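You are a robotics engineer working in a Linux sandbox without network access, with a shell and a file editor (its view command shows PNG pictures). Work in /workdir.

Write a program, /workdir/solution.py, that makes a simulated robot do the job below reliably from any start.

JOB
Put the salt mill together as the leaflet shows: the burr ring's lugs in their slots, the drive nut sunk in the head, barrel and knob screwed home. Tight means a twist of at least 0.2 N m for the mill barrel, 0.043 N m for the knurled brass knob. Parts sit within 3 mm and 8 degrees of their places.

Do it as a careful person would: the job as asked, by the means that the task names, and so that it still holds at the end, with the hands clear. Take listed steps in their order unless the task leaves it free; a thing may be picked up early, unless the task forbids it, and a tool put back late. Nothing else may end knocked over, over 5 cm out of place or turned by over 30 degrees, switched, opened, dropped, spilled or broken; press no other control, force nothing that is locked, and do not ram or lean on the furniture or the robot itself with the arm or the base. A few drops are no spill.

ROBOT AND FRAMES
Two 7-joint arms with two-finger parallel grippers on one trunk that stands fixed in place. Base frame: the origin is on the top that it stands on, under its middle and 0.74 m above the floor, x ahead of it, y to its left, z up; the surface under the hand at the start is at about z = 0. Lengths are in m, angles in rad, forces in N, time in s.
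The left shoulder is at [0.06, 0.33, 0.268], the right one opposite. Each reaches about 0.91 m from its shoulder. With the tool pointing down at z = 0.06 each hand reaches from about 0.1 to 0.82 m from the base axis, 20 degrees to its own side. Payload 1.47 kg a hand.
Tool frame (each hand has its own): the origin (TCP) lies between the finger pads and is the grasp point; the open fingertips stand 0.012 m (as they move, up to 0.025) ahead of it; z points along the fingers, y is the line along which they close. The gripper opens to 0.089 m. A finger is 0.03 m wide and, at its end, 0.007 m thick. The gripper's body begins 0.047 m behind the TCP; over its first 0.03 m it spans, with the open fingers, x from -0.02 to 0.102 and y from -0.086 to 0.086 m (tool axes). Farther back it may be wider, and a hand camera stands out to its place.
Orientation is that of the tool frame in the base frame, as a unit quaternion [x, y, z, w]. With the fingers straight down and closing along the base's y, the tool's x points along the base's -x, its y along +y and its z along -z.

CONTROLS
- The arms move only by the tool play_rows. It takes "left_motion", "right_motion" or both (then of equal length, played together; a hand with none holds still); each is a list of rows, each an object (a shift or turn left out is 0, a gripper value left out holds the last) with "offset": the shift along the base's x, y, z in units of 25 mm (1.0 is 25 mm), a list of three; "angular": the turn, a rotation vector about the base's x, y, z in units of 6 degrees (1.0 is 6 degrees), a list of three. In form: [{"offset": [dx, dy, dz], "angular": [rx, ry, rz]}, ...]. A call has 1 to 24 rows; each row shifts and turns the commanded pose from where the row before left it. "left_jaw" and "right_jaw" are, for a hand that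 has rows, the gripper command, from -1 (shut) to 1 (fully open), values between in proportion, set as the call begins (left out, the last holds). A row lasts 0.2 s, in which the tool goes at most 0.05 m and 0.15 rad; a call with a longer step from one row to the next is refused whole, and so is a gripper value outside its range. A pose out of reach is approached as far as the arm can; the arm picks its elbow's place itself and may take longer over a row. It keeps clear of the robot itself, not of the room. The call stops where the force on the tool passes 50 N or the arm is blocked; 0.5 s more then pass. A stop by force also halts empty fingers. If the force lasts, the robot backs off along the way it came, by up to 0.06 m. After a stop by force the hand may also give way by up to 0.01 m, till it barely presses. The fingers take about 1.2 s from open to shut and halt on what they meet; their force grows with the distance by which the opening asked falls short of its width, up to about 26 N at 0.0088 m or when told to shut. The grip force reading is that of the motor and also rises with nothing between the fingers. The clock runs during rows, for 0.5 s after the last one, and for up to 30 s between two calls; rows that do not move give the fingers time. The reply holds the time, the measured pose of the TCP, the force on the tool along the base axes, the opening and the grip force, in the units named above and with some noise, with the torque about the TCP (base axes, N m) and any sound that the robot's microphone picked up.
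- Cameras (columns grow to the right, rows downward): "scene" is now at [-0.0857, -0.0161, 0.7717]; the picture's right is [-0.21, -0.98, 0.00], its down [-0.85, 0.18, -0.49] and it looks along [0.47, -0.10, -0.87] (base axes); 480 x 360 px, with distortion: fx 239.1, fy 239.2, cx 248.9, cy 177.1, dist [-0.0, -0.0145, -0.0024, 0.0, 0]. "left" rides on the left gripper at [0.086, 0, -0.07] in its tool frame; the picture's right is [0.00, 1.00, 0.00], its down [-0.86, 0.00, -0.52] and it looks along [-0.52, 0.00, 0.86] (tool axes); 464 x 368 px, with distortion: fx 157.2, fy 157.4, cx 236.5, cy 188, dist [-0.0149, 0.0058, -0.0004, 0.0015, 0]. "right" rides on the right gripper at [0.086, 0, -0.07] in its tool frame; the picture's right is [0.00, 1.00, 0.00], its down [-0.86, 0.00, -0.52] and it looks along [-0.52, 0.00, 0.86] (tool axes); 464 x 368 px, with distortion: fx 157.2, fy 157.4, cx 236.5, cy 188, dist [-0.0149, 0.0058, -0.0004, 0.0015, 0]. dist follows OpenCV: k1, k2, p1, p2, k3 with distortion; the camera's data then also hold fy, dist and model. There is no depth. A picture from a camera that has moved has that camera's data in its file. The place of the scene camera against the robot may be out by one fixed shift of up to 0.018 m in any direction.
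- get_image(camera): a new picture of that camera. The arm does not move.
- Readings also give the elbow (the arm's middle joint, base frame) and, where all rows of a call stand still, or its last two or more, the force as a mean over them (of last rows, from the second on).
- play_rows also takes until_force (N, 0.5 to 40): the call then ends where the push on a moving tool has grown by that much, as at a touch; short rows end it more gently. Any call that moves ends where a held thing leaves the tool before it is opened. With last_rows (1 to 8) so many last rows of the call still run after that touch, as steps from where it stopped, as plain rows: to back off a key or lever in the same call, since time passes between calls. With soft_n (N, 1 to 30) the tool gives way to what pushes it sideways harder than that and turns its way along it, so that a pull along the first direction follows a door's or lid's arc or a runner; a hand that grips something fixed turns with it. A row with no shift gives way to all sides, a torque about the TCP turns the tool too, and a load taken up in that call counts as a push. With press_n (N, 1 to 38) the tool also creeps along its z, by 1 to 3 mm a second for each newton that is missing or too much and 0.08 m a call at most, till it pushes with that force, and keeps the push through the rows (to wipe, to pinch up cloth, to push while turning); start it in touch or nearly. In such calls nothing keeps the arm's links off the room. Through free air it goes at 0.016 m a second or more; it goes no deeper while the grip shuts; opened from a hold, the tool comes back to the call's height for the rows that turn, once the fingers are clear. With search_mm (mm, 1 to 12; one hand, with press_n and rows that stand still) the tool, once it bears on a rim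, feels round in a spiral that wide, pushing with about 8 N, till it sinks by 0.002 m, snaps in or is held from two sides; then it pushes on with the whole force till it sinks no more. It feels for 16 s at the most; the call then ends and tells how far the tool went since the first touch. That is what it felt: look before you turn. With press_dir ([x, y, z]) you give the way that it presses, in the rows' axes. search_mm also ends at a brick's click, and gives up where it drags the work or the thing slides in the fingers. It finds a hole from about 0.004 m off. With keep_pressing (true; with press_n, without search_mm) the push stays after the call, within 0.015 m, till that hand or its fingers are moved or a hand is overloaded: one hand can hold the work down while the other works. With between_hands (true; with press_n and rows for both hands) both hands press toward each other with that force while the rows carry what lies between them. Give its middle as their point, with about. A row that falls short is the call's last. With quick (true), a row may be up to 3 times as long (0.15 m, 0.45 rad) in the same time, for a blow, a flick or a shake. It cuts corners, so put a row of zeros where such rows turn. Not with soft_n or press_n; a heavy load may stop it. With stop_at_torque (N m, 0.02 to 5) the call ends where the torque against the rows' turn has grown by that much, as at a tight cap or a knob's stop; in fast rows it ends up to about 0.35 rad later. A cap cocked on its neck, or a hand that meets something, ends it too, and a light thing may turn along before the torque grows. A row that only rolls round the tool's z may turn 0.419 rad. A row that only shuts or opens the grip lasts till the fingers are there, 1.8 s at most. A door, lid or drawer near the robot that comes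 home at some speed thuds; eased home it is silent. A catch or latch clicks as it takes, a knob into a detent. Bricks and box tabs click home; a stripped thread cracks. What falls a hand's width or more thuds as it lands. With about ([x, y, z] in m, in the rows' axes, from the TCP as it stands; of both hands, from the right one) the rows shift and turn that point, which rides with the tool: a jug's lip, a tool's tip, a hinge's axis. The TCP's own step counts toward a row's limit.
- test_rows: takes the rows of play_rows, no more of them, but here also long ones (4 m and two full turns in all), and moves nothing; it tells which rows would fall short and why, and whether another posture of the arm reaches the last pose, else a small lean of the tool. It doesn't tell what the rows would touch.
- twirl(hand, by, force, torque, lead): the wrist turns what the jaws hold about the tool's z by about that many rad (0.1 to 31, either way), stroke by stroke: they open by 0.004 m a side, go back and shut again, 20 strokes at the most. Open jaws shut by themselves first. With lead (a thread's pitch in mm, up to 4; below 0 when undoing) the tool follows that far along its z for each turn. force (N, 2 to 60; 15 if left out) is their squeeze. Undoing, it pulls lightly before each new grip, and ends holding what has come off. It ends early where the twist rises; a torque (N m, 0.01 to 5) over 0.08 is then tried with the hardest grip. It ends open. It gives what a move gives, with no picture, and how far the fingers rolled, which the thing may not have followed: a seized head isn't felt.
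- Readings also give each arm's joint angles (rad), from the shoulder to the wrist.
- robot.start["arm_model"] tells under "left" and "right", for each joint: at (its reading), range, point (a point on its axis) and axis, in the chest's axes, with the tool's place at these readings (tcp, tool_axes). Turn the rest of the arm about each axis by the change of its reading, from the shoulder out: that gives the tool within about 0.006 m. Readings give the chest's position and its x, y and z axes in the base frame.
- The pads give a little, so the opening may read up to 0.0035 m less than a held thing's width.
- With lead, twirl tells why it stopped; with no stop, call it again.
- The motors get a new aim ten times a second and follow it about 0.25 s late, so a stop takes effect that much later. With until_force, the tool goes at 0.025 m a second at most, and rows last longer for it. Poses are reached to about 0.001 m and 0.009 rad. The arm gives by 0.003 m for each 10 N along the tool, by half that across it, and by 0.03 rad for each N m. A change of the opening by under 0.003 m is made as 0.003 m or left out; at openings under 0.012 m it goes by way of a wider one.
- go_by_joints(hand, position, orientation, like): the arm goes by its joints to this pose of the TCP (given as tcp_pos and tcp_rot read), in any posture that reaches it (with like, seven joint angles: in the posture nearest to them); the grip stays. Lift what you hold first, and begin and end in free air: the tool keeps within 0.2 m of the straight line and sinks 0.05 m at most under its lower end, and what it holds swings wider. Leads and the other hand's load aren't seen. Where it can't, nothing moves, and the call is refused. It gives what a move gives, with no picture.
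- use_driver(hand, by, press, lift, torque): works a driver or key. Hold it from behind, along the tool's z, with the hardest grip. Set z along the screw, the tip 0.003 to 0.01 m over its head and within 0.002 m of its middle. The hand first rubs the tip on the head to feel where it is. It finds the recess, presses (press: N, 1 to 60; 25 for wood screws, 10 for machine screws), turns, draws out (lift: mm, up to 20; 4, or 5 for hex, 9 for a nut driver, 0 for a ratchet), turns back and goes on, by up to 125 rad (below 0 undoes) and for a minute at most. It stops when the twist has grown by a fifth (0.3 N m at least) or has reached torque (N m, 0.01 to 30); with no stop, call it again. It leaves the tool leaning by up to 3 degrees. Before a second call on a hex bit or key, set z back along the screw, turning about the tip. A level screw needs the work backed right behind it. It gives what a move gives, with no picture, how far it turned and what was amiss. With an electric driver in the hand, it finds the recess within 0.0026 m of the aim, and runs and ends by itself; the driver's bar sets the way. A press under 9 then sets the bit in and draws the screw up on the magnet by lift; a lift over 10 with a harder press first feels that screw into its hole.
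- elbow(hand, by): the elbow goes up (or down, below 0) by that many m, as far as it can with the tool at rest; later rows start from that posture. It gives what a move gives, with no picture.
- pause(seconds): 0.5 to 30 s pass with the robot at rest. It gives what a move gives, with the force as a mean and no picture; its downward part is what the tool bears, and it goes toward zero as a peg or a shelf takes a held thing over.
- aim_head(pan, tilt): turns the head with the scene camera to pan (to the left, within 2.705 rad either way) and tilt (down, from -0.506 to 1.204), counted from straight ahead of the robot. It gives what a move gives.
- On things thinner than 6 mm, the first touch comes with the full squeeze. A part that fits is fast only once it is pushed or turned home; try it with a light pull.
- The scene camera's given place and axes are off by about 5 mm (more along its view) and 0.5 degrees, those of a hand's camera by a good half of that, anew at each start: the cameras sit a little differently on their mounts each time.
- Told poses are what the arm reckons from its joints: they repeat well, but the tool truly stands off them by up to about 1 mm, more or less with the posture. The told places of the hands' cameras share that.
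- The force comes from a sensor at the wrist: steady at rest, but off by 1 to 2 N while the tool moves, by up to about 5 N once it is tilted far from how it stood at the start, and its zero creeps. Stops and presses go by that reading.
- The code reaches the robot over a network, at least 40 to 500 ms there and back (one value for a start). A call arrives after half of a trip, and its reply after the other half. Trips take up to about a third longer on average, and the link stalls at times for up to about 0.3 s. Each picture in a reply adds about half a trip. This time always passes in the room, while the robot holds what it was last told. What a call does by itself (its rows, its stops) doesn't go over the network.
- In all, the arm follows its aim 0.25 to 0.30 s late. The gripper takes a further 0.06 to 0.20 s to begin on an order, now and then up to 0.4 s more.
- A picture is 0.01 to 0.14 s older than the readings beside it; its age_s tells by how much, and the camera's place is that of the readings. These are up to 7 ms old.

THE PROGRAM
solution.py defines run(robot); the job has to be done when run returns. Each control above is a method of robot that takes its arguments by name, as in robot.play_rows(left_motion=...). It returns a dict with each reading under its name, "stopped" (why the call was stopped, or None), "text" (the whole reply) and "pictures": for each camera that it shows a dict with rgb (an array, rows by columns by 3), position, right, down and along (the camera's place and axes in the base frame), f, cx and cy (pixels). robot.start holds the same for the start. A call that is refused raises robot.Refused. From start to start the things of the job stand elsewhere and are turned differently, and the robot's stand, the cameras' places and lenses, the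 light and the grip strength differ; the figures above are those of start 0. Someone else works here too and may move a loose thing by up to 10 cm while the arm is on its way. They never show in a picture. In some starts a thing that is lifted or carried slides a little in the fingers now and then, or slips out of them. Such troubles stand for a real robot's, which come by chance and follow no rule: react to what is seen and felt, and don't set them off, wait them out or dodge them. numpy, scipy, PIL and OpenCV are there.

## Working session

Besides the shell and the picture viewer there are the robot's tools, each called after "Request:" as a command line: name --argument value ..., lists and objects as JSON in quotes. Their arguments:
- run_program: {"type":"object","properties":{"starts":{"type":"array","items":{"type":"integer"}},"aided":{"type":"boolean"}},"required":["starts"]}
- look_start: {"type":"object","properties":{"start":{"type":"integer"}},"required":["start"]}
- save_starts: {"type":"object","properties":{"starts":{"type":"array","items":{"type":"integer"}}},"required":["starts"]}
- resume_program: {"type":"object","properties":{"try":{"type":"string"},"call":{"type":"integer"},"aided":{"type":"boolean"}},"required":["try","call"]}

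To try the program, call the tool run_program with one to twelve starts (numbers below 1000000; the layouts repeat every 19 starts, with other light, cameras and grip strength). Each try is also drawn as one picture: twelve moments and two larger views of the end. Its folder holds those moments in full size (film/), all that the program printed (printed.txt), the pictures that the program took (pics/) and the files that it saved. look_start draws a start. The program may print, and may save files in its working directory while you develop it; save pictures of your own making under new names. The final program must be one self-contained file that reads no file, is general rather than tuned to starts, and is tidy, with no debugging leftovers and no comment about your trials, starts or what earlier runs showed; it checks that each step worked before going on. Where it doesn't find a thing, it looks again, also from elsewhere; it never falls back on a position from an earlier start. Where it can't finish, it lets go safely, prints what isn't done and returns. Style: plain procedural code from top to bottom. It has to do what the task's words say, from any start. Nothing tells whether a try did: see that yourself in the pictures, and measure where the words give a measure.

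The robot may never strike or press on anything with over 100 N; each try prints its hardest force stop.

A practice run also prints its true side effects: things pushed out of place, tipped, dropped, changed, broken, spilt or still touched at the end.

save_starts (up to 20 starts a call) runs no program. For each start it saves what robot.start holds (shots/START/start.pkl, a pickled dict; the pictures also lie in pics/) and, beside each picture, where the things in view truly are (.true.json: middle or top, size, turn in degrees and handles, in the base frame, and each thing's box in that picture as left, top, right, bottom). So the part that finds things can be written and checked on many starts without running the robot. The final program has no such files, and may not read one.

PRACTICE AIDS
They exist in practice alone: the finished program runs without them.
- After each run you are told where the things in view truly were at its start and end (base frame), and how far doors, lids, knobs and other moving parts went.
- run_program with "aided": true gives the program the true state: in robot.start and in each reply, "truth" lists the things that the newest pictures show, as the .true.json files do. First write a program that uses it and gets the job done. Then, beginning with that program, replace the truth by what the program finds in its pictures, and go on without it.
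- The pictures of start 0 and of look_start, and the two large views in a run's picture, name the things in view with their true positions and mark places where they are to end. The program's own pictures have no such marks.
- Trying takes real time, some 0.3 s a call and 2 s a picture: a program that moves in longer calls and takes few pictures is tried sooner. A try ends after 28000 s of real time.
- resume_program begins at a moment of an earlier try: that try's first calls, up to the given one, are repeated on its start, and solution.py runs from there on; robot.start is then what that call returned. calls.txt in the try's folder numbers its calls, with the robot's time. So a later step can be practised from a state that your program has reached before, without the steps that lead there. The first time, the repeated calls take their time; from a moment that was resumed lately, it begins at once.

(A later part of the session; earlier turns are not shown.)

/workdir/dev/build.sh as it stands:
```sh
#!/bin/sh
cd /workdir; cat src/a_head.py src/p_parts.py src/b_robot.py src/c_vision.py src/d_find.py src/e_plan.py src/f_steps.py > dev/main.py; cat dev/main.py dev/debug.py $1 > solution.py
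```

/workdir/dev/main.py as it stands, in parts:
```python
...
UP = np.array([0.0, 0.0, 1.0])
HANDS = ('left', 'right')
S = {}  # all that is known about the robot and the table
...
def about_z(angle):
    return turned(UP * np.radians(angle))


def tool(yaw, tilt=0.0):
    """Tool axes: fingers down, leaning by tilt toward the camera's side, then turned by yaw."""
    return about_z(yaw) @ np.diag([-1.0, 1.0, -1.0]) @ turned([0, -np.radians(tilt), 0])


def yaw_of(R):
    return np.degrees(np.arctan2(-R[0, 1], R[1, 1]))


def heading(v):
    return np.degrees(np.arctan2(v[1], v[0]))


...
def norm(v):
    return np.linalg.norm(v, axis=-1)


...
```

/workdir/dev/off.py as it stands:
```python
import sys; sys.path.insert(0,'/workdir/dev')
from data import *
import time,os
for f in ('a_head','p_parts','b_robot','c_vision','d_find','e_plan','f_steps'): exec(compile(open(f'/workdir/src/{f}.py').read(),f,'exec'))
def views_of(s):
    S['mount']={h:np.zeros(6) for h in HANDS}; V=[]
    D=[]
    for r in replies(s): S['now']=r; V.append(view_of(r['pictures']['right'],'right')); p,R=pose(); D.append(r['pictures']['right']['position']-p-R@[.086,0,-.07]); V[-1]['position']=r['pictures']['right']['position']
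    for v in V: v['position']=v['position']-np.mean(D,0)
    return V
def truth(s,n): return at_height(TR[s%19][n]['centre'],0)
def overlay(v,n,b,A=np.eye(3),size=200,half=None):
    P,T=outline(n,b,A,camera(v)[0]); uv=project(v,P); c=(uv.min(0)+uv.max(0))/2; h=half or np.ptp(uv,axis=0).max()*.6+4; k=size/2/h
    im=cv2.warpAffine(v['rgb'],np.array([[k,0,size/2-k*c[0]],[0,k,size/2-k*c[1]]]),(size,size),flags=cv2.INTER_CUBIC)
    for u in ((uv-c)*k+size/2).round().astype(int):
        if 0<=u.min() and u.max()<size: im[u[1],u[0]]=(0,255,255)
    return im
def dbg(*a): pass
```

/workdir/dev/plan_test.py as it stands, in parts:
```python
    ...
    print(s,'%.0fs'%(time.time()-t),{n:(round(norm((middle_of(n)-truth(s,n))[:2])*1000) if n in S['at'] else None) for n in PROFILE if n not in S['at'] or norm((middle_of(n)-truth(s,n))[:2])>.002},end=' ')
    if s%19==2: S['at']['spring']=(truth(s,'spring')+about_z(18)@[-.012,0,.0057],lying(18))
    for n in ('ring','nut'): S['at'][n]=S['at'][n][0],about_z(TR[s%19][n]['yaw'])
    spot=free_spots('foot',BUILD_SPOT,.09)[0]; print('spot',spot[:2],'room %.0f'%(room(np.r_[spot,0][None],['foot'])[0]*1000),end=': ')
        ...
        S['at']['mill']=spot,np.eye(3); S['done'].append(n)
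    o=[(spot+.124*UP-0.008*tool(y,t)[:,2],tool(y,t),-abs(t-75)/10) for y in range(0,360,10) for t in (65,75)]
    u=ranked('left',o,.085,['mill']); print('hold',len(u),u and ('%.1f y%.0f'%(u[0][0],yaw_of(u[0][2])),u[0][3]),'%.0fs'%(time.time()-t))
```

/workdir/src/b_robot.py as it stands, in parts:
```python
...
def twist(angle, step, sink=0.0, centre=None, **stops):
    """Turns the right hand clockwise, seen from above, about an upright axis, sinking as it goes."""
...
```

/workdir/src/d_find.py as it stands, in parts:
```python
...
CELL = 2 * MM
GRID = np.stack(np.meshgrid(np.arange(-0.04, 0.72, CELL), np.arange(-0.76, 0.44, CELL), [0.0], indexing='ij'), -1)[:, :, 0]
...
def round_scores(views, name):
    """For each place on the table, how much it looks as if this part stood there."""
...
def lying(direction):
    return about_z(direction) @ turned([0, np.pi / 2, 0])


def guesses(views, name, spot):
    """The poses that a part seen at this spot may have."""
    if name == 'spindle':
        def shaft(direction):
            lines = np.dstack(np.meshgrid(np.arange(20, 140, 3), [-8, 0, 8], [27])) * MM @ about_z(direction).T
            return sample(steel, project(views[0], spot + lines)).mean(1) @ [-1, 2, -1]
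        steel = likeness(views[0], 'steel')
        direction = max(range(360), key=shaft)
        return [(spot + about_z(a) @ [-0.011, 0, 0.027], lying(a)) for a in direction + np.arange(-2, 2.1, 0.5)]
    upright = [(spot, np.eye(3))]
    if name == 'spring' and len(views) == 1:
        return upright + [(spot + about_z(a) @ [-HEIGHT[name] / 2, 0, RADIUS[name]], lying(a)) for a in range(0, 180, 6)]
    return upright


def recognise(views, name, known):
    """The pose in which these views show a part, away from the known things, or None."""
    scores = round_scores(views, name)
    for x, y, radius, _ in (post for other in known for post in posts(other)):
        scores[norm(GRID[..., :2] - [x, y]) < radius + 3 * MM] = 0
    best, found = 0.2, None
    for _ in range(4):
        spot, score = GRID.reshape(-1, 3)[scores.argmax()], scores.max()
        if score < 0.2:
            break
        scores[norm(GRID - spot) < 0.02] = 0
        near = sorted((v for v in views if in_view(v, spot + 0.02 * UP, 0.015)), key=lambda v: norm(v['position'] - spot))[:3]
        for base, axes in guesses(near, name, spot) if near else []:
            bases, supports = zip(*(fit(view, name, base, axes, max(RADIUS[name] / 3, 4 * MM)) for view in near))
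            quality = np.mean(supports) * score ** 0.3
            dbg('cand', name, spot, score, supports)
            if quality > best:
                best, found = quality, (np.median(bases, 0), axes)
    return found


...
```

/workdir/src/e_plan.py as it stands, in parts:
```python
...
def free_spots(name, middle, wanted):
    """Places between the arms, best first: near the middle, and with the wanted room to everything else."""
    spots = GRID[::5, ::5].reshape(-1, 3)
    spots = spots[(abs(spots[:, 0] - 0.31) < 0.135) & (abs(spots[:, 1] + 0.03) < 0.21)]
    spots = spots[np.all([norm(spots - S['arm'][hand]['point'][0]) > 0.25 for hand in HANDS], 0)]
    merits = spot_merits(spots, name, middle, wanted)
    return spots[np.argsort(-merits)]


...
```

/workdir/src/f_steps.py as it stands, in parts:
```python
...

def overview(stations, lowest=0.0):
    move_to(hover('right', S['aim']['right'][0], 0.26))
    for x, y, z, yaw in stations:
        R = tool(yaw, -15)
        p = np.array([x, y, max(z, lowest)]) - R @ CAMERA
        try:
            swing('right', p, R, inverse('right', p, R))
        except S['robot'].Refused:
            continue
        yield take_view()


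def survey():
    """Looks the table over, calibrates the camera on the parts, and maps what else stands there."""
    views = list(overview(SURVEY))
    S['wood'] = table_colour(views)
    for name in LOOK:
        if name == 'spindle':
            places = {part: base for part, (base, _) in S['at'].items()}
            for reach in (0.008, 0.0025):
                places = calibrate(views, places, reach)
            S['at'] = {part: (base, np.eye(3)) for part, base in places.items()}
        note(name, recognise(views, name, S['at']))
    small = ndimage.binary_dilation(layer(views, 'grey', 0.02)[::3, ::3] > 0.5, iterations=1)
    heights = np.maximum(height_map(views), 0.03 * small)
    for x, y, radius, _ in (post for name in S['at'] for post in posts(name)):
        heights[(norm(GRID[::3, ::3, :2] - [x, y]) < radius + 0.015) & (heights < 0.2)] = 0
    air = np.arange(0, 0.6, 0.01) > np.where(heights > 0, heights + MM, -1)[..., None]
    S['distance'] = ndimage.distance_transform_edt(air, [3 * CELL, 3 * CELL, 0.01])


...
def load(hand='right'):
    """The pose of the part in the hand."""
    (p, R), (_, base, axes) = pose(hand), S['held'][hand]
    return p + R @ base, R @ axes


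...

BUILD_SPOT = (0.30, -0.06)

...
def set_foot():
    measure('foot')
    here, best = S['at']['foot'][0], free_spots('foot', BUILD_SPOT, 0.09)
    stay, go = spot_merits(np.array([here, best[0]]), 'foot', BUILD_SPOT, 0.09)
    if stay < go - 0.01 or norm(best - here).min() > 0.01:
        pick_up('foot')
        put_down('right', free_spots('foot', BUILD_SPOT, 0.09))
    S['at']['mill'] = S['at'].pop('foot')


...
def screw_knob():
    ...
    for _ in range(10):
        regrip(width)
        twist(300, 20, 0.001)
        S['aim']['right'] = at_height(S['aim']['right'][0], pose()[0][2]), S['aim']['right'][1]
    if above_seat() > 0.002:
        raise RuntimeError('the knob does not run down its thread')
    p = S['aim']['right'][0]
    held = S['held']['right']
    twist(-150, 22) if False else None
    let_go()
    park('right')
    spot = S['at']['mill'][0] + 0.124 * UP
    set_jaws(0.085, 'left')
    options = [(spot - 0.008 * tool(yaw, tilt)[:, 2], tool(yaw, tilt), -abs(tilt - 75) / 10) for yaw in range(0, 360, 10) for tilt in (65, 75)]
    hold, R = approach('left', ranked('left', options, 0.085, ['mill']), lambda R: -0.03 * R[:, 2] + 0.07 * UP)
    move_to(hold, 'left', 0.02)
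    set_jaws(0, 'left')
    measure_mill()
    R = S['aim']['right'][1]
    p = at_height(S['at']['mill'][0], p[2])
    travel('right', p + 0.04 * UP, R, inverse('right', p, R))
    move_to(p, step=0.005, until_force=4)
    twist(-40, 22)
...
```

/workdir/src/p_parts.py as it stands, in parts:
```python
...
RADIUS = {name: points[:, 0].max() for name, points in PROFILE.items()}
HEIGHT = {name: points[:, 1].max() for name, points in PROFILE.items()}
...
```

View /workdir/pics/v.png

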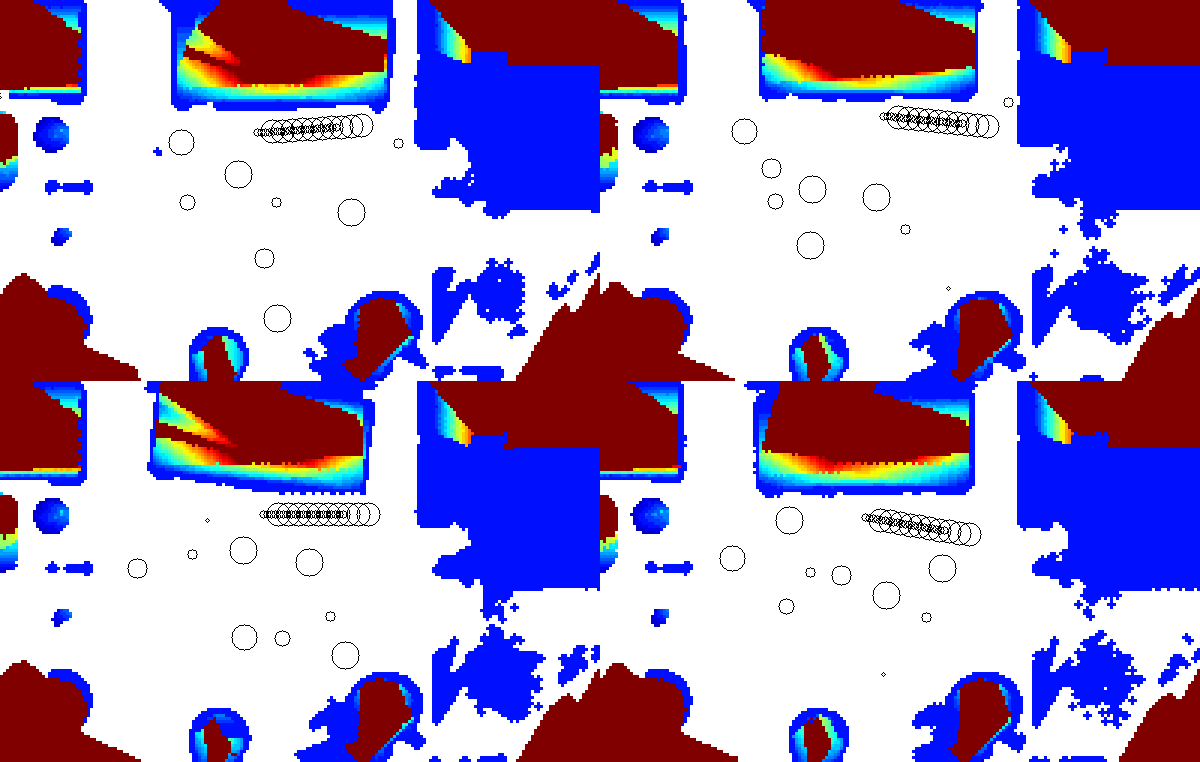

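```bash
cd /workdir && python3 - <<'E'
import re
p='src/f_steps.py'; s=open(p).read()
s=s.replace("""    air = np.arange(0, 0.6, 0.01)""","""    leaflet = (GRID[::3, ::3, 0] > 0.42) & (abs(GRID[::3, ::3, 1] + 0.1) < 0.3) & (heights > 0)
    heights[leaflet] = np.minimum(heights, LEAFLET_SLOPE * 3 * CELL * leaflet.cumsum(0))[leaflet]
    air = np.arange(0, 0.6, 0.01)""")
s=s.replace("""

def overview(""","""LEAFLET_SLOPE = 2.0  # the leaflet leans back, away from the robot


def overview(""",1)
s=s.replace("""    twist(-150, 22) if False else None
""","")
s=s.replace("""    options = [(spot - 0.008 * tool(yaw, tilt)[:, 2], tool(yaw, tilt), -abs(tilt - 75) / 10) for yaw in range(0, 360, 10) for tilt in (65, 75)]
""","""    bearing = heading(spot - S['arm']['left']['point'][0])
    options = [(spot - 0.008 * tool(bearing + a, tilt)[:, 2], tool(bearing + a, tilt), -abs(tilt - 70) / 10 - abs(a) / 60)
               for a in range(-50, 51, 10) for tilt in (50, 60, 70)]
""")
s=s.replace("BUILD_SPOT = (0.30, -0.06)","BUILD_SPOT = (0.33, -0.06)")
s=s.replace("if stay < go - 0.01 or","if stay < go - 0.02 or")
open(p,'w').write(s)
p='src/e_plan.py'; s=open(p).read()
s=s.replace("""    spots = spots[np.all([norm(spots - S['arm'][hand]['point'][0]) > 0.25 for hand in HANDS], 0)]
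""","""    for hand, least in (('right', 0.27), ('left', 0.39 if name == 'foot' else 0.25)):
        spots = spots[norm((spots - S['arm'][hand]['point'][0])[:, :2]) > least]
""")
open(p,'w').write(s)
p='src/d_find.py'; s=open(p).read()
s=s.replace("""    if name == 'spring' and len(views) == 1:
        return upright + [(spot + about_z(a) @ [-HEIGHT[name] / 2, 0, RADIUS[name]], lying(a)) for a in range(0, 180, 6)]""","""    if name == 'spring':
        return upright + [(spot + about_z(a) @ [-HEIGHT[name] / 2, 0, RADIUS[name]], lying(a)) for a in range(0, 180, 6 * len(views))]""")
s=s.replace("""    scores = round_scores(views, name)
""","""    scores = round_scores(views, name) * (GRID[..., 1] < 0.29)
""")
open(p,'w').write(s)
p='dev/plan_test.py'; s=open(p).read()
s=s.replace("o=[(spot+.124*UP-0.008*tool(y,t)[:,2],tool(y,t),-abs(t-75)/10) for y in range(0,360,10) for t in (65,75)]","B=heading(spot-S['arm']['left']['point'][0]); o=[(spot+.124*UP-0.008*tool(B+y,t)[:,2],tool(B+y,t),-abs(t-70)/10-abs(y)/60) for y in range(-50,51,10) for t in (50,60,70)]")
s=s.replace("yaw_of(u[0][2]))","yaw_of(u[0][2])-B)+' t%.0f'%np.degrees(np.arccos(-u[0][2][2,2]))")
s=s.replace("    if s%19==2: S['at']['spring']=(truth(s,'spring')+about_z(18)@[-.012,0,.0057],lying(18))\n","")
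open(p,'w').write(s)
E
python3 - <<'E'
import pickle
st=pickle.load(open('/workdir/shots/0/start.pkl','rb'))
for h in ('left','right'): print(h,st['arm_model'][h]['point'][:2],st['arm_model'][h]['range'])
E
(python3 dev/plan_test.py 0 20 21 22 23 24 > /tmp/a.txt 2>&1 &  python3 dev/plan_test.py 25 26 27 28 29 35 > /tmp/b.txt 2>&1; wait); cat /tmp/a.txt /tmp/b.txt
```

```text
left [[0.06, 0.33, 0.0], [0.06, 0.33, 0.0]] [[-3.05433, 3.05433], [-2.02458, 2.05949], [-3.05433, 3.05433], [-0.05236, 3.15905], [-3.05433, 3.05433], [-1.65806, 3.10669], [-3.05433, 3.05433]]
right [[0.06, -0.33, 0.0], [0.06, -0.33, 0.0]] [[-3.05433, 3.05433], [-2.02458, 2.05949], [-3.05433, 3.05433], [-0.05236, 3.15905], [-3.05433, 3.05433], [-1.65806, 3.10669], [-3.05433, 3.05433]]
0 10s {} spot [ 0.3  -0.17] room 79: spindle -1.2(6) t-38 -> -0.0(18) | spring -1.0(9) t38 -> -0.0(20) | barrel FETCH 22 36 | knob -1.6(8) t-0 -> -0.0(23) | hold 30 ('-1.0 y20 t70', array([ 1.27,  0.22,  0.  ,  2.42, -2.47,  0.8 , -0.32])) 13s
20 9s {'spring': 2} spot [0.43 0.04] room 88: foot -1.7(18) t20 -> -0.0(20) | spindle -1.0(6) t-38 -> -0.1(13) | spring -2.2(14) t38 -> -0.0(16) | head -1.0(23) t-0 -> -0.0(23) | hold 30 ('-0.9 y20 t70', array([ 0.87,  0.01,  0.  ,  2.71, -2.45,  0.88, -0.28])) 12s
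21 9s {} spot [ 0.36 -0.03] room 83: spindle -2.3(6) t-18 -> -0.2(15) | spring -2.9(4) t-38 -> -4.8(11) | head -0.9(23) t-0 -> -0.0(23) | nut -2.3(5) t-0 -> -0.0(23) | hold 30 ('-0.9 y-20 t70', array([0.67, 0.01, 0.  , 2.71, 2.45, 0.88, 0.28])) 12s
22 9s {} spot [ 0.32 -0.03] room 86: spindle -2.2(6) t-38 -> -0.0(20) | head FETCH 16 32 | nut -0.8(5) t-0 -> -0.0(23) | knob -1.3(23) t-0 -> -0.0(23) | hold 30 ('-0.9 y-20 t70', array([ 0.72, -0.06,  0.  ,  2.8 ,  2.43,  0.89,  0.28])) 12s
23 9s {} spot [ 0.33 -0.1 ] room 72: spindle -1.0(6) t-38 -> -0.0(22) | bush -1.3(10) t-0 -> -0.0(23) | knob -0.9(12) t-0 -> -0.0(23) | hold 30 ('-1.0 y-20 t70', array([0.84, 0.11, 0.  , 2.58, 2.46, 0.85, 0.3 ])) 12s
24 10s {} spot [ 0.2  -0.04] room 93: spindle -1.1(6) t-38 -> -0.0(18) | nut -1.1(4) t-0 -> -0.0(23) | hold 24 ('-1.0 y-40 t70', array([ 0.71, -0.05,  0.  ,  2.8 ,  1.78,  1.11,  0.41])) 13s
25 10s {} spot [ 0.18 -0.05] room 119: spindle -2.6(5) t15 -> -1.7(11) | spring -1.5(12) t38 -> -0.0(17) | ring -0.9(16) t38 -> -0.0(17) | knob -3.7(2) t-0 -> -0.0(24) | hold 21 ('-1.0 y-40 t70', array([ 0.77, -0.04,  0.  ,  2.79,  1.78,  1.11,  0.41])) 12s
26 9s {} spot [ 0.19 -0.07] room 93: foot -1.0(58) t-0 -> -0.3(23) | spindle -1.0(6) t-38 -> -0.0(16) | barrel FETCH 25 0 | band FETCH 10 43 | bush FETCH 20 38 | knob -0.9(23) t-0 -> -0.0(23) | hold 21 ('-1.0 y-30 t70', array([ 0.89, -0.07,  0.  ,  2.81,  2.09,  1.  ,  0.36])) 14s
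27 10s {} spot [0.42 0.17] room 106: spindle -1.1(6) t-38 -> -0.2(10) | barrel -0.9(23) t-0 -> -0.0(23) | band -0.8(23) t-0 -> -0.0(23) | bush FETCH 25 61 | knob FETCH 20 37 | hold 29 ('-1.0 y40 t70', array([ 0.92, -0.06,  0.  ,  2.8 , -1.78,  1.11, -0.41])) 14s
28 10s {} spot [ 0.22 -0.03] room 93: foot -0.8(32) t-0 -> -0.0(23) | spindle -1.4(6) t15 -> -1.3(14) | knob -1.0(23) t-0 -> -0.0(23) | hold 24 ('-1.0 y-40 t70', array([ 0.65, -0.05,  0.  ,  2.8 ,  1.78,  1.11,  0.41])) 13s
29 10s {'spring': 3} spot [ 0.33 -0.16] room 85: spindle -1.1(6) t-38 -> -0.0(17) | spring -2.4(4) t38 -> -0.0(18) | band FETCH 26 45 | knob -1.7(12) t-0 -> -0.0(23) | hold 30 ('-1.0 y-20 t70', array([0.92, 0.23, 0.  , 2.4 , 2.47, 0.8 , 0.33])) 13s
35 8s {} spot [ 0.26 -0.04] room 92: foot -1.0(52) t-0 -> -0.0(23) | spindle -1.0(6) t-38 -> -0.0(21) | bush FETCH 24 55 | knob -0.9(23) t-0 -> -0.0(23) | hold 27 ('-1.0 y30 t70', array([ 1.44, -0.07,  0.  ,  2.81, -2.09,  0.99, -0.36])) 12s
```

```bash
cd /workdir && sh dev/build.sh
```

```text
(no output)
```

Request:
run_program --starts '[0,21,23,25]' --aided true

```text
start 0: the program ran to its end; ended at 507 s after 371 calls; force stops 0; side effects: sm barrel is still touched; picture: runs/016_start0/film.png
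truly, at the start (base frame, m): mill foot middle [0.5, 0.178, 0.015], turned -23.0 degrees; mill spindle middle [0.396, -0.207, 0.027], turned -107.0 degrees; mill spring middle [0.41, -0.037, 0.012], turned -108.0 degrees; burr ring middle [0.464, 0.008, 0.014], turned 114.0 degrees; brass band middle [0.236, -0.08, 0.004], turned 24.0 degrees; guide bush middle [0.316, -0.023, 0.009], turned 103.0 degrees; mill head middle [0.319, 0.084, 0.019], turned -83.0 degrees; hexagon drive nut middle [0.42, 0.15, 0.007], turned 132.0 degrees; mill barrel middle [0.216, -0.285, 0.049], turned 62.0 degrees; knurled brass knob middle [0.304, -0.081, 0.01], turned 160.0 degrees; salt mill leaflet middle [0.616, -0.119, 0.133], turned -87.0 degrees; spindle rest middle [0.384, -0.246, 0.014], turned -107.0 degrees; hinge pin middle [0.345, 0.282, 0.02], turned -79.0 degrees; pin rest middle [0.345, 0.3, 0.01], turned -90.0 degrees; pin cap middle [0.345, 0.334, 0.02], turned 67.0 degrees; ball knob middle [0.25, 0.31, 0.015], turned -90.0 degrees
truly, at the end (base frame, m): mill foot middle [0.296, -0.174, 0.015], turned -133.0 degrees; mill spindle middle [0.295, -0.174, 0.086], turned -104.0 degrees; mill spring middle [0.296, -0.174, 0.04], turned -151.0 degrees; burr ring middle [0.296, -0.174, 0.028], turned -133.0 degrees; brass band middle [0.236, -0.08, 0.004], turned 24.0 degrees; guide bush middle [0.316, -0.023, 0.009], turned 103.0 degrees; mill head middle [0.319, 0.084, 0.019], turned -83.0 degrees; hexagon drive nut middle [0.42, 0.15, 0.007], turned 132.0 degrees; mill barrel middle [0.295, -0.174, 0.067], turned -58.0 degrees; knurled brass knob middle [0.304, -0.081, 0.01], turned 160.0 degrees; spindle rest middle [0.384, -0.246, 0.014], turned -107.0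 degrees; salt mill leaflet middle [0.616, -0.119, 0.133], turned -87.0 degrees; press lever middle [0.36, 0.585, 0.031], turned -90.0 degrees
barrel: the barrel does not get tight

start 21: the program ran to its end; ended at 175 s after 125 calls; force stops 0; side effects: sm shaft is still touched; picture: runs/016_start21/film.png
truly, at the start (base frame, m): mill foot middle [0.374, -0.038, 0.015], turned -126.0 degrees; mill spindle middle [0.461, -0.154, 0.027], turned -85.0 degrees; mill spring middle [0.421, 0.12, 0.006], turned 18.0 degrees; burr ring middle [0.206, -0.092, 0.014], turned 126.0 degrees; brass band middle [0.436, 0.077, 0.004], turned 172.0 degrees; guide bush middle [0.317, 0.064, 0.009], turned 93.0 degrees; mill head middle [0.297, -0.264, 0.019], turned -119.0 degrees; hexagon drive nut middle [0.317, -0.114, 0.007], turned 92.0 degrees; mill barrel middle [0.085, -0.116, 0.049], turned 101.0 degrees; knurled brass knob middle [0.436, -0.359, 0.01], turned -24.0 degrees; hinge pin middle [0.345, 0.282, 0.02], turned -79.0 degrees; spindle rest middle [0.464, -0.195, 0.014], turned -85.0 degrees; salt mill leaflet middle [0.608, -0.125, 0.133], turned -91.0 degrees; pin rest middle [0.345, 0.3, 0.01], turned -90.0 degrees; pin cap middle [0.345, 0.334, 0.02], turned 67.0 degrees; ball knob middle [0.25, 0.31, 0.015], turned -90.0 degrees
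truly, at the end (base frame, m): mill foot middle [0.375, -0.038, 0.015], turned -123.0 degrees; mill spindle middle [0.376, -0.038, 0.086], turned 45.0 degrees; mill spring middle [0.421, 0.12, 0.006], turned 18.0 degrees; burr ring middle [0.206, -0.092, 0.014], turned 126.0 degrees; brass band middle [0.436, 0.077, 0.004], turned 172.0 degrees; guide bush middle [0.317, 0.064, 0.009], turned 93.0 degrees; mill head middle [0.297, -0.264, 0.019], turned -119.0 degrees; hexagon drive nut middle [0.317, -0.114, 0.007], turned 92.0 degrees; mill barrel middle [0.085, -0.116, 0.049], turned 101.0 degrees; knurled brass knob middle [0.436, -0.359, 0.01], turned -24.0 degrees; spindle rest middle [0.464, -0.195, 0.014], turned -85.0 degrees; salt mill leaflet middle [0.608, -0.125, 0.133], turned -91.0 degrees; hinge pin middle [0.345, 0.282, 0.02], turned -79.0 degrees; pin rest middle [0.345, 0.3, 0.01], turned -90.0 degrees; pin cap middle [0.345, 0.334, 0.02], turned 67.0 degrees; ball knob middle [0.25, 0.31, 0.015], turned -90.0 degrees
spindle: the spindle sticks 3 mm above its seat

start 23: the program ran to its end; ended at 650 s after 376 calls; force stops 0; side effects: sm barrel is still touched; picture: runs/016_start23/film.png
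truly, at the start (base frame, m): mill foot middle [0.362, 0.189, 0.015], turned -166.0 degrees; mill spindle middle [0.434, -0.072, 0.027], turned -83.0 degrees; mill spring middle [0.285, -0.361, 0.012], turned -14.0 degrees; burr ring middle [0.183, -0.063, 0.014], turned -73.0 degrees; brass band middle [0.263, -0.027, 0.004], turned -38.0 degrees; guide bush middle [0.242, -0.118, 0.009], turned 165.0 degrees; mill head middle [0.397, 0.085, 0.019], turned -68.0 degrees; hexagon drive nut middle [0.211, 0.068, 0.007], turned -88.0 degrees; mill barrel middle [0.456, -0.34, 0.049], turned 88.0 degrees; knurled brass knob middle [0.31, -0.194, 0.01], turned -150.0 degrees; spindle rest middle [0.439, -0.113, 0.014], turned -83.0 degrees; salt mill leaflet middle [0.606, -0.085, 0.133], turned -90.0 degrees; hinge pin middle [0.345, 0.282, 0.02], turned -79.0 degrees; pin rest middle [0.345, 0.3, 0.01], turned -90.0 degrees; pin cap middle [0.345, 0.334, 0.02], turned 67.0 degrees; ball knob middle [0.25, 0.31, 0.015], turned -90.0 degrees
truly, at the end (base frame, m): mill foot middle [0.329, -0.109, 0.015], turned 49.0 degrees; mill spindle middle [0.328, -0.11, 0.086], turned -87.0 degrees; mill spring middle [0.328, -0.11, 0.04], turned -130.0 degrees; burr ring middle [0.329, -0.109, 0.028], turned -128.0 degrees; brass band middle [0.263, -0.027, 0.004], turned -38.0 degrees; guide bush middle [0.242, -0.118, 0.009], turned 165.0 degrees; mill head middle [0.397, 0.085, 0.019], turned -68.0 degrees; hexagon drive nut middle [0.211, 0.068, 0.007], turned -88.0 degrees; mill barrel middle [0.329, -0.109, 0.067], turned 0.0 degrees; knurled brass knob middle [0.31, -0.194, 0.01], turned -150.0 degrees; spindle rest middle [0.439, -0.113, 0.014], turned -83.0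 degrees; salt mill leaflet middle [0.606, -0.085, 0.133], turned -90.0 degrees; hinge pin middle [0.345, 0.282, 0.02], turned -79.0 degrees; pin rest middle [0.345, 0.3, 0.01], turned -90.0 degrees; ball knob middle [0.25, 0.31, 0.015], turned -90.0 degrees; press lever middle [0.36, 0.585, 0.031], turned -90.0 degrees
truly, parts that move: light switch rocker turns from -7 (shut) to 7 (open) degrees: 7 at the start, 7 to 7 on the way, 7 at the end
barrel: the barrel does not get tight

start 25: the program ran to its end; ended at 340 s after 229 calls; force stops 0; side effects: none; picture: runs/016_start25/film.png
truly, at the start (base frame, m): mill foot middle [0.232, 0.019, 0.015], turned -101.0 degrees; mill spindle middle [0.482, -0.205, 0.027], turned -95.0 degrees; burr ring middle [0.386, 0.098, 0.014], turned 176.0 degrees; brass band middle [0.459, 0.152, 0.004], turned 134.0 degrees; guide bush middle [0.32, 0.088, 0.009], turned -5.0 degrees; mill head middle [0.344, 0.014, 0.019], turned -163.0 degrees; hexagon drive nut middle [0.264, -0.172, 0.007], turned 111.0 degrees; mill barrel middle [0.327, -0.114, 0.049], turned 180.0 degrees; knurled brass knob middle [0.518, -0.377, 0.01], turned 175.0 degrees; hinge pin middle [0.345, 0.282, 0.02], turned -79.0 degrees; spindle rest middle [0.478, -0.246, 0.014], turned -95.0 degrees; pin rest middle [0.345, 0.3, 0.01], turned -90.0 degrees; reamer cone middle [0.45, 0.335, 0.018], turned -90.0 degrees; pin cap middle [0.345, 0.334, 0.02], turned 67.0 degrees; ball knob middle [0.25, 0.31, 0.015], turned -90.0 degrees; salt mill leaflet middle [0.627, -0.1, 0.133], turned -90.0 degrees
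truly, at the end (base frame, m): mill foot middle [0.181, -0.05, 0.015], turned -105.0 degrees; mill spindle middle [0.18, -0.05, 0.086], turned 15.0 degrees; mill spring middle [0.181, -0.05, 0.04], turned -68.0 degrees; burr ring middle [0.181, -0.05, 0.028], turned -104.0 degrees; brass band middle [0.459, 0.152, 0.004], turned 134.0 degrees; guide bush middle [0.32, 0.088, 0.009], turned -5.0 degrees; mill head middle [0.344, 0.014, 0.019], turned -163.0 degrees; hexagon drive nut middle [0.264, -0.172, 0.007], turned 111.0 degrees; mill barrel middle [0.274, -0.061, 0.028], turned -133.0 degrees; knurled brass knob middle [0.518, -0.377, 0.01], turned 175.0 degrees; spindle rest middle [0.477, -0.246, 0.014], turned -95.0 degrees; salt mill leaflet middle [0.627, -0.1, 0.133], turned -90.0 degrees; hinge pin middle [0.345, 0.282, 0.02], turned -79.0 degrees; pin rest middle [0.345, 0.3, 0.01], turned -90.0 degrees; press lever middle [0.36, 0.585, 0.031], turned -90.0 degrees
barrel: stopped in row 4 (right hand): the held thing left the tool; the commanded pose is now the measured one
```

```bash
cd /workdir; for s in 0 21 23 25; do echo == $s; grep -E '^[A-Z]' runs/016_start$s/log.txt | cut -c1-260; done
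```

```text
== 0
PRE foot [500.35 177.31  15.  ] yaw 5 true (array([500., 178.]), -23.0, 0, 0) oblique [-0.02  0.21  0.  ] 0.50
HELD foot [-0.38  0.61  0.  ] 0.49
MILL foot [ 300.23 -170.26    0.  ] 0.51 true (array([ 300., -170.]), 2.0, 0, 0) | foot [ 300.23 -170.26] 0.51 (array([ 300., -170.]), 2.0, 0, 0) spindle (array([ 396., -207.]), -107.0, 90, 17) slots 30
PRE spindle [ 396.18 -207.72   27.  ] yaw 73 true (array([ 396., -207.]), -107.0, 90, 17) oblique [-0.76  0.52 -0.59] 0.65
HELD spindle [-0.98  1.05 -0.77] 0.63
OVER spindle [ 300.22 -169.71   45.09] [-1.15  0.66  1.46] 0.41 true (array([ 300., -170.]), 30.0, 0, 45) mill [-0.38 -0.23  0.48] 0.52
MILL foot [ 300.16 -170.11    0.  ] 0.51 true (array([ 300., -170.]), 2.0, 0, 0) | spindle [ 300.8  -170.65] 0.44 (array([ 301., -170.]), 30.0, 0, 4) spindle (array([ 301., -170.]), 30.0, 0, 4) slots 1
PRE spring [410.57 -37.71  12.  ] yaw 0 true (array([410., -37.]), -108.0, 0, 0) oblique [-0.85  0.45  0.67] 0.34
HELD spring [-3.61  0.46  2.82] 0.37
OVER spring [ 300.55 -170.26  182.19] [-2.03  0.62  1.58] 0.54 true (array([ 300., -170.]), -16.0, 0, 182) mill [-0.21 -0.4   0.16] 0.55
MILL foot [ 300.01 -170.04    0.  ] 0.52 true (array([ 300., -170.]), 2.0, 0, 0) | spring [ 297.66 -169.19] 0.34 (array([ 300., -170.]), -16.0, 0, 28) spindle (array([ 301., -170.]), 30.0, 0, 4) slots 1
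PRE ring [464.19   7.52  14.  ] yaw 113 true (array([464.,   8.]), 114.0, 0, 0) oblique [ 0.27  0.62 -0.21] 0.52
HELD ring [-0.66  0.04  0.51] 0.45
OVER ring [ 300.03 -169.86  181.98] [-1.04  0.76  0.8 ] 0.45 true (array([ 300., -170.]), 2.0, 0, 182) mill [-0.13 -0.6   0.11] 0.54
MILL foot [ 300.23 -169.97    0.  ] 0.53 true (array([ 300., -170.]), 2.0, 0, 0) | ring [ 300.12 -170.08] 0.48 (array([ 300., -170.]), 2.0, 0, 14) spindle (array([ 301., -170.]), 30.0, 0, 4) slots 1
PRE barrel [ 216.25 -283.5    48.5 ] yaw 0 true (array([ 216., -285.]), 62.0, 0, 0) oblique [ 0.45  1.24 -0.16] 0.51
HELD barrel [-0.11  0.86  0.04] 0.56
PRE barrel [191.08  30.08  48.5 ] yaw 0 true (array([190.,  29.]), 121.0, 0, 0) oblique [-0.54 -0.07 -0.  ] 0.52
HELD barrel [-0.95  0.59 -0.  ] 0.50
OVER barrel [ 300.72 -170.07  181.9 ] [-0.6  0.4 -0. ] 0.52 true (array([ 300., -170.]), 76.0, 0, 182) mill [-0.98 -1.31 -0.  ] 0.49
TORQUE 0.1025 -0.001791134477756983
TORQUE 0.105 -0.0017909302480142962
TORQUE 0.17500000000000002 -0.0019765326614633004
TORQUE 0.12250000000000001 -0.002061146004792163
TORQUE 0.11499999999999999 -0.0019549238650616134
TROUBLE the barrel does not get tight {'foot': (array([ 296., -174.]), -133.0, 1, 0), 'spindle': (array([ 295., -174.]), -104.0, 1, 4), 'spring': (array([ 296., -174.]), -151.0, 1, 28), 'ring': (array([ 296., -174.]), -133.0, 1, 14), 'barrel': (array([ 295., -
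== 21
MILL foot [373.81 -37.22   0.  ] 0.47 true (array([374., -38.]), -126.0, 0, 0) | foot [373.81 -37.22] 0.47 (array([374., -38.]), -126.0, 0, 0) spindle (array([ 461., -154.]), -85.0, 90, 17) slots 53
PRE spindle [ 461.18 -153.     27.  ] yaw 94 true (array([ 461., -154.]), -85.0, 90, 17) oblique [ 1.63 -0.77  1.27] 0.62
HELD spindle [ 1.64 -0.59  1.29] 0.67
OVER spindle [373.74 -37.69  44.73] [ 2.32 -0.61 -2.99] 0.47 true (array([375., -37.]), 45.0, 0, 41) mill [-1.12 -0.75  1.44] 0.41
TROUBLE the spindle sticks 3 mm above its seat {'foot': (array([375., -38.]), -123.0, 0, 0), 'spindle': (array([376., -38.]), 45.0, 0, 4), 'spring': (array([421., 120.]), 18.0, 90, 0), 'ring': (array([206., -92.]), 126.0, 0, 0), 'barrel': (array([  85., -116.]
== 23
PRE foot [362.43 188.09  15.  ] yaw 13 true (array([362., 189.]), -166.0, 0, 0) oblique [0.27 0.42 0.  ] 0.54
HELD foot [-0.64  0.4  -0.  ] 0.52
MILL foot [ 330.68 -100.69    0.  ] 0.48 true (array([ 330., -100.]), -179.0, 0, 0) | foot [ 330.68 -100.69] 0.48 (array([ 330., -100.]), -179.0, 0, 0) spindle (array([434., -72.]), -83.0, 90, 17) slots 0
PRE spindle [433.94 -72.82  27.  ] yaw 98 true (array([434., -72.]), -83.0, 90, 17) oblique [-1.39  0.84 -1.09] 0.62
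HELD spindle [-1.5   0.5  -1.17] 0.66
OVER spindle [ 330.51 -100.48   44.99] [-1.69  0.75  2.15] 0.47 true (array([ 331., -101.]), 46.0, 0, 46) mill [ 0.94 -0.6  -1.19] 0.41
MILL foot [ 331.04 -100.47    0.  ] 0.44 true (array([ 330., -100.]), -179.0, 0, 0) | spindle [ 331.68 -101.87] 0.44 (array([ 331., -100.]), 46.0, 0, 4) spindle (array([ 331., -100.]), 46.0, 0, 4) slots 0
PRE spring [ 284.14 -360.29   12.  ] yaw 0 true (array([ 285., -361.]), -14.0, 0, 0) oblique [-0.48  1.42  0.37] 0.41
HELD spring [-2.21  1.29  1.72] 0.29
OVER spring [ 330.81 -100.28  182.19] [-3.    0.93  2.32] 0.41 true (array([ 331., -100.]), 2.0, 1, 182) mill [ 0.04 -0.77 -0.03] 0.42
MILL foot [ 330.61 -100.47    0.  ] 0.43 true (array([ 330., -100.]), -179.0, 0, 0) | spring [329.86 -98.33] 0.28 (array([ 331., -100.]), 2.0, 0, 28) spindle (array([ 331., -100.]), 45.0, 0, 4) slots 0
PRE ring [184.19 -63.14  14.  ] yaw 107 true (array([183., -63.]), -73.0, 0, 0) oblique [ 0.43  0.17 -0.34] 0.46
HELD ring [-0.79  0.65  0.62] 0.41
OVER ring [ 330.75 -100.18  182.32] [-1.88  0.73  1.48] 0.46 true (array([ 331., -101.]), -2.0, 0, 182) mill [ 0.46  0.7  -0.36] 0.43
MILL foot [ 330.9  -101.26    0.  ] 0.38 true (array([ 331., -100.]), -177.0, 0, 0) | ring [ 331.33 -100.72] 0.38 (array([ 331., -100.]), 6.0, 0, 14) spindle (array([ 331., -100.]), 47.0, 0, 4) slots 0
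PRE barrel [ 456.17 -339.75   48.5 ] yaw 0 true (array([ 456., -340.]), 88.0, 0, 0) oblique [-0.07  1.29  0.  ] 0.46
HELD barrel [-0.64  1.39 -0.  ] 0.46
OVER barrel [ 330.69 -101.24  181.6 ] [-0.61  1.21 -0.  ] 0.48 true (array([ 331., -101.]), 133.0, 1, 181) mill [-0.23 -1.14  0.  ] 0.42
TORQUE 0.12250000000000001 -0.0020779821601561686
TORQUE 0.075 -0.0023989716746952126
TORQUE 0.13999999999999999 -0.002286799507464684
TORQUE 0.13999999999999999 -0.002374400566483772
TORQUE 0.1275 -0.0023690861061680217
TROUBLE the barrel does not get tight {'foot': (array([ 329., -109.]), 49.0, 0, 0), 'spindle': (array([ 328., -110.]), -87.0, 0, 4), 'spring': (array([ 328., -110.]), -130.0, 0, 28), 'ring': (array([ 329., -109.]), -128.0, 0, 14), 'barrel': (array([ 329., -109
== 25
PRE foot [231.91  18.52  15.  ] yaw 79 true (array([232.,  19.]), -101.0, 0, 0) oblique [-0.64 -0.16  0.  ] 0.55
HELD foot [-0.63  0.91 -0.  ] 0.51
MILL foot [180.98 -50.24   0.  ] 0.45 true (array([181., -49.]), -105.0, 0, 0) | foot [180.98 -50.24] 0.45 (array([181., -49.]), -105.0, 0, 0) spindle (array([ 482., -205.]), -95.0, 90, 17) slots 75
PRE spindle [ 481.04 -205.54   27.  ] yaw 84 true (array([ 482., -205.]), -95.0, 90, 17) oblique [-0.51  0.48  0.14] 0.63
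HELD spindle [-0.47  0.58  0.13] 0.59
OVER spindle [180.85 -50.46  45.08] [0.15 0.81 0.54] 0.58 true (array([181., -50.]), 15.0, 0, 46) mill [0.7  2.82 2.59] 0.06
MILL foot [181.13 -50.16   0.  ] 0.41 true (array([181., -49.]), -105.0, 0, 0) | spindle [180.7  -50.38] 0.40 (array([180., -50.]), 15.0, 0, 4) spindle (array([180., -50.]), 15.0, 0, 4) slots 76
PRE spring [ 144.86 -256.86   12.  ] yaw 0 true (array([ 145., -257.]), -67.0, 0, 0) oblique [ 0.21  0.75 -0.17] 0.30
HELD spring [-3.87 -0.99  3.02] 0.46
OVER spring [181.13 -50.23 182.4 ] [-2.85  1.23  2.23] 0.37 true (array([181., -51.]), -68.0, 0, 183) mill [ 0.09 -0.44 -0.07] 0.51
MILL foot [181.2  -50.02   0.  ] 0.43 true (array([181., -49.]), -105.0, 0, 0) | spring [181.41 -49.81] 0.39 (array([181., -50.]), -68.0, 0, 28) spindle (array([180., -50.]), 15.0, 0, 4) slots 76
PRE ring [386.    97.38  14.  ] yaw 150 true (array([386.,  98.]), 176.0, 0, 0) oblique [-0.61  0.38  0.48] 0.57
HELD ring [-3.05  0.2   2.39] 0.48
OVER ring [181.2  -49.88 182.01] [-2.75 -0.61  2.16] 0.47 true (array([181., -50.]), -78.0, 0, 182) mill [ 0.14 -0.16 -0.11] 0.45
MILL foot [180.77 -50.45   0.  ] 0.44 true (array([181., -50.]), -105.0, 0, 0) | ring [180.88 -50.34] 0.44 (array([181., -50.]), -104.0, 0, 14) spindle (array([180., -50.]), 15.0, 0, 4) slots 76
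PRE barrel [ 327.83 -113.58   48.5 ] yaw 0 true (array([ 327., -114.]), 180.0, 0, 0) oblique [-0.81  0.61 -0.  ] 0.42
HELD barrel [-0.68  0.38 -0.  ] 0.39
TROUBLE stopped in row 4 (right hand): the held thing left the tool; the commanded pose is now the measured one {'foot': (array([181., -50.]), -105.0, 0, 0), 'spindle': (array([180., -50.]), 15.0, 0, 4), 'spring': (array([181., -50.]), -68.0, 0, 28), 'ring': (
```

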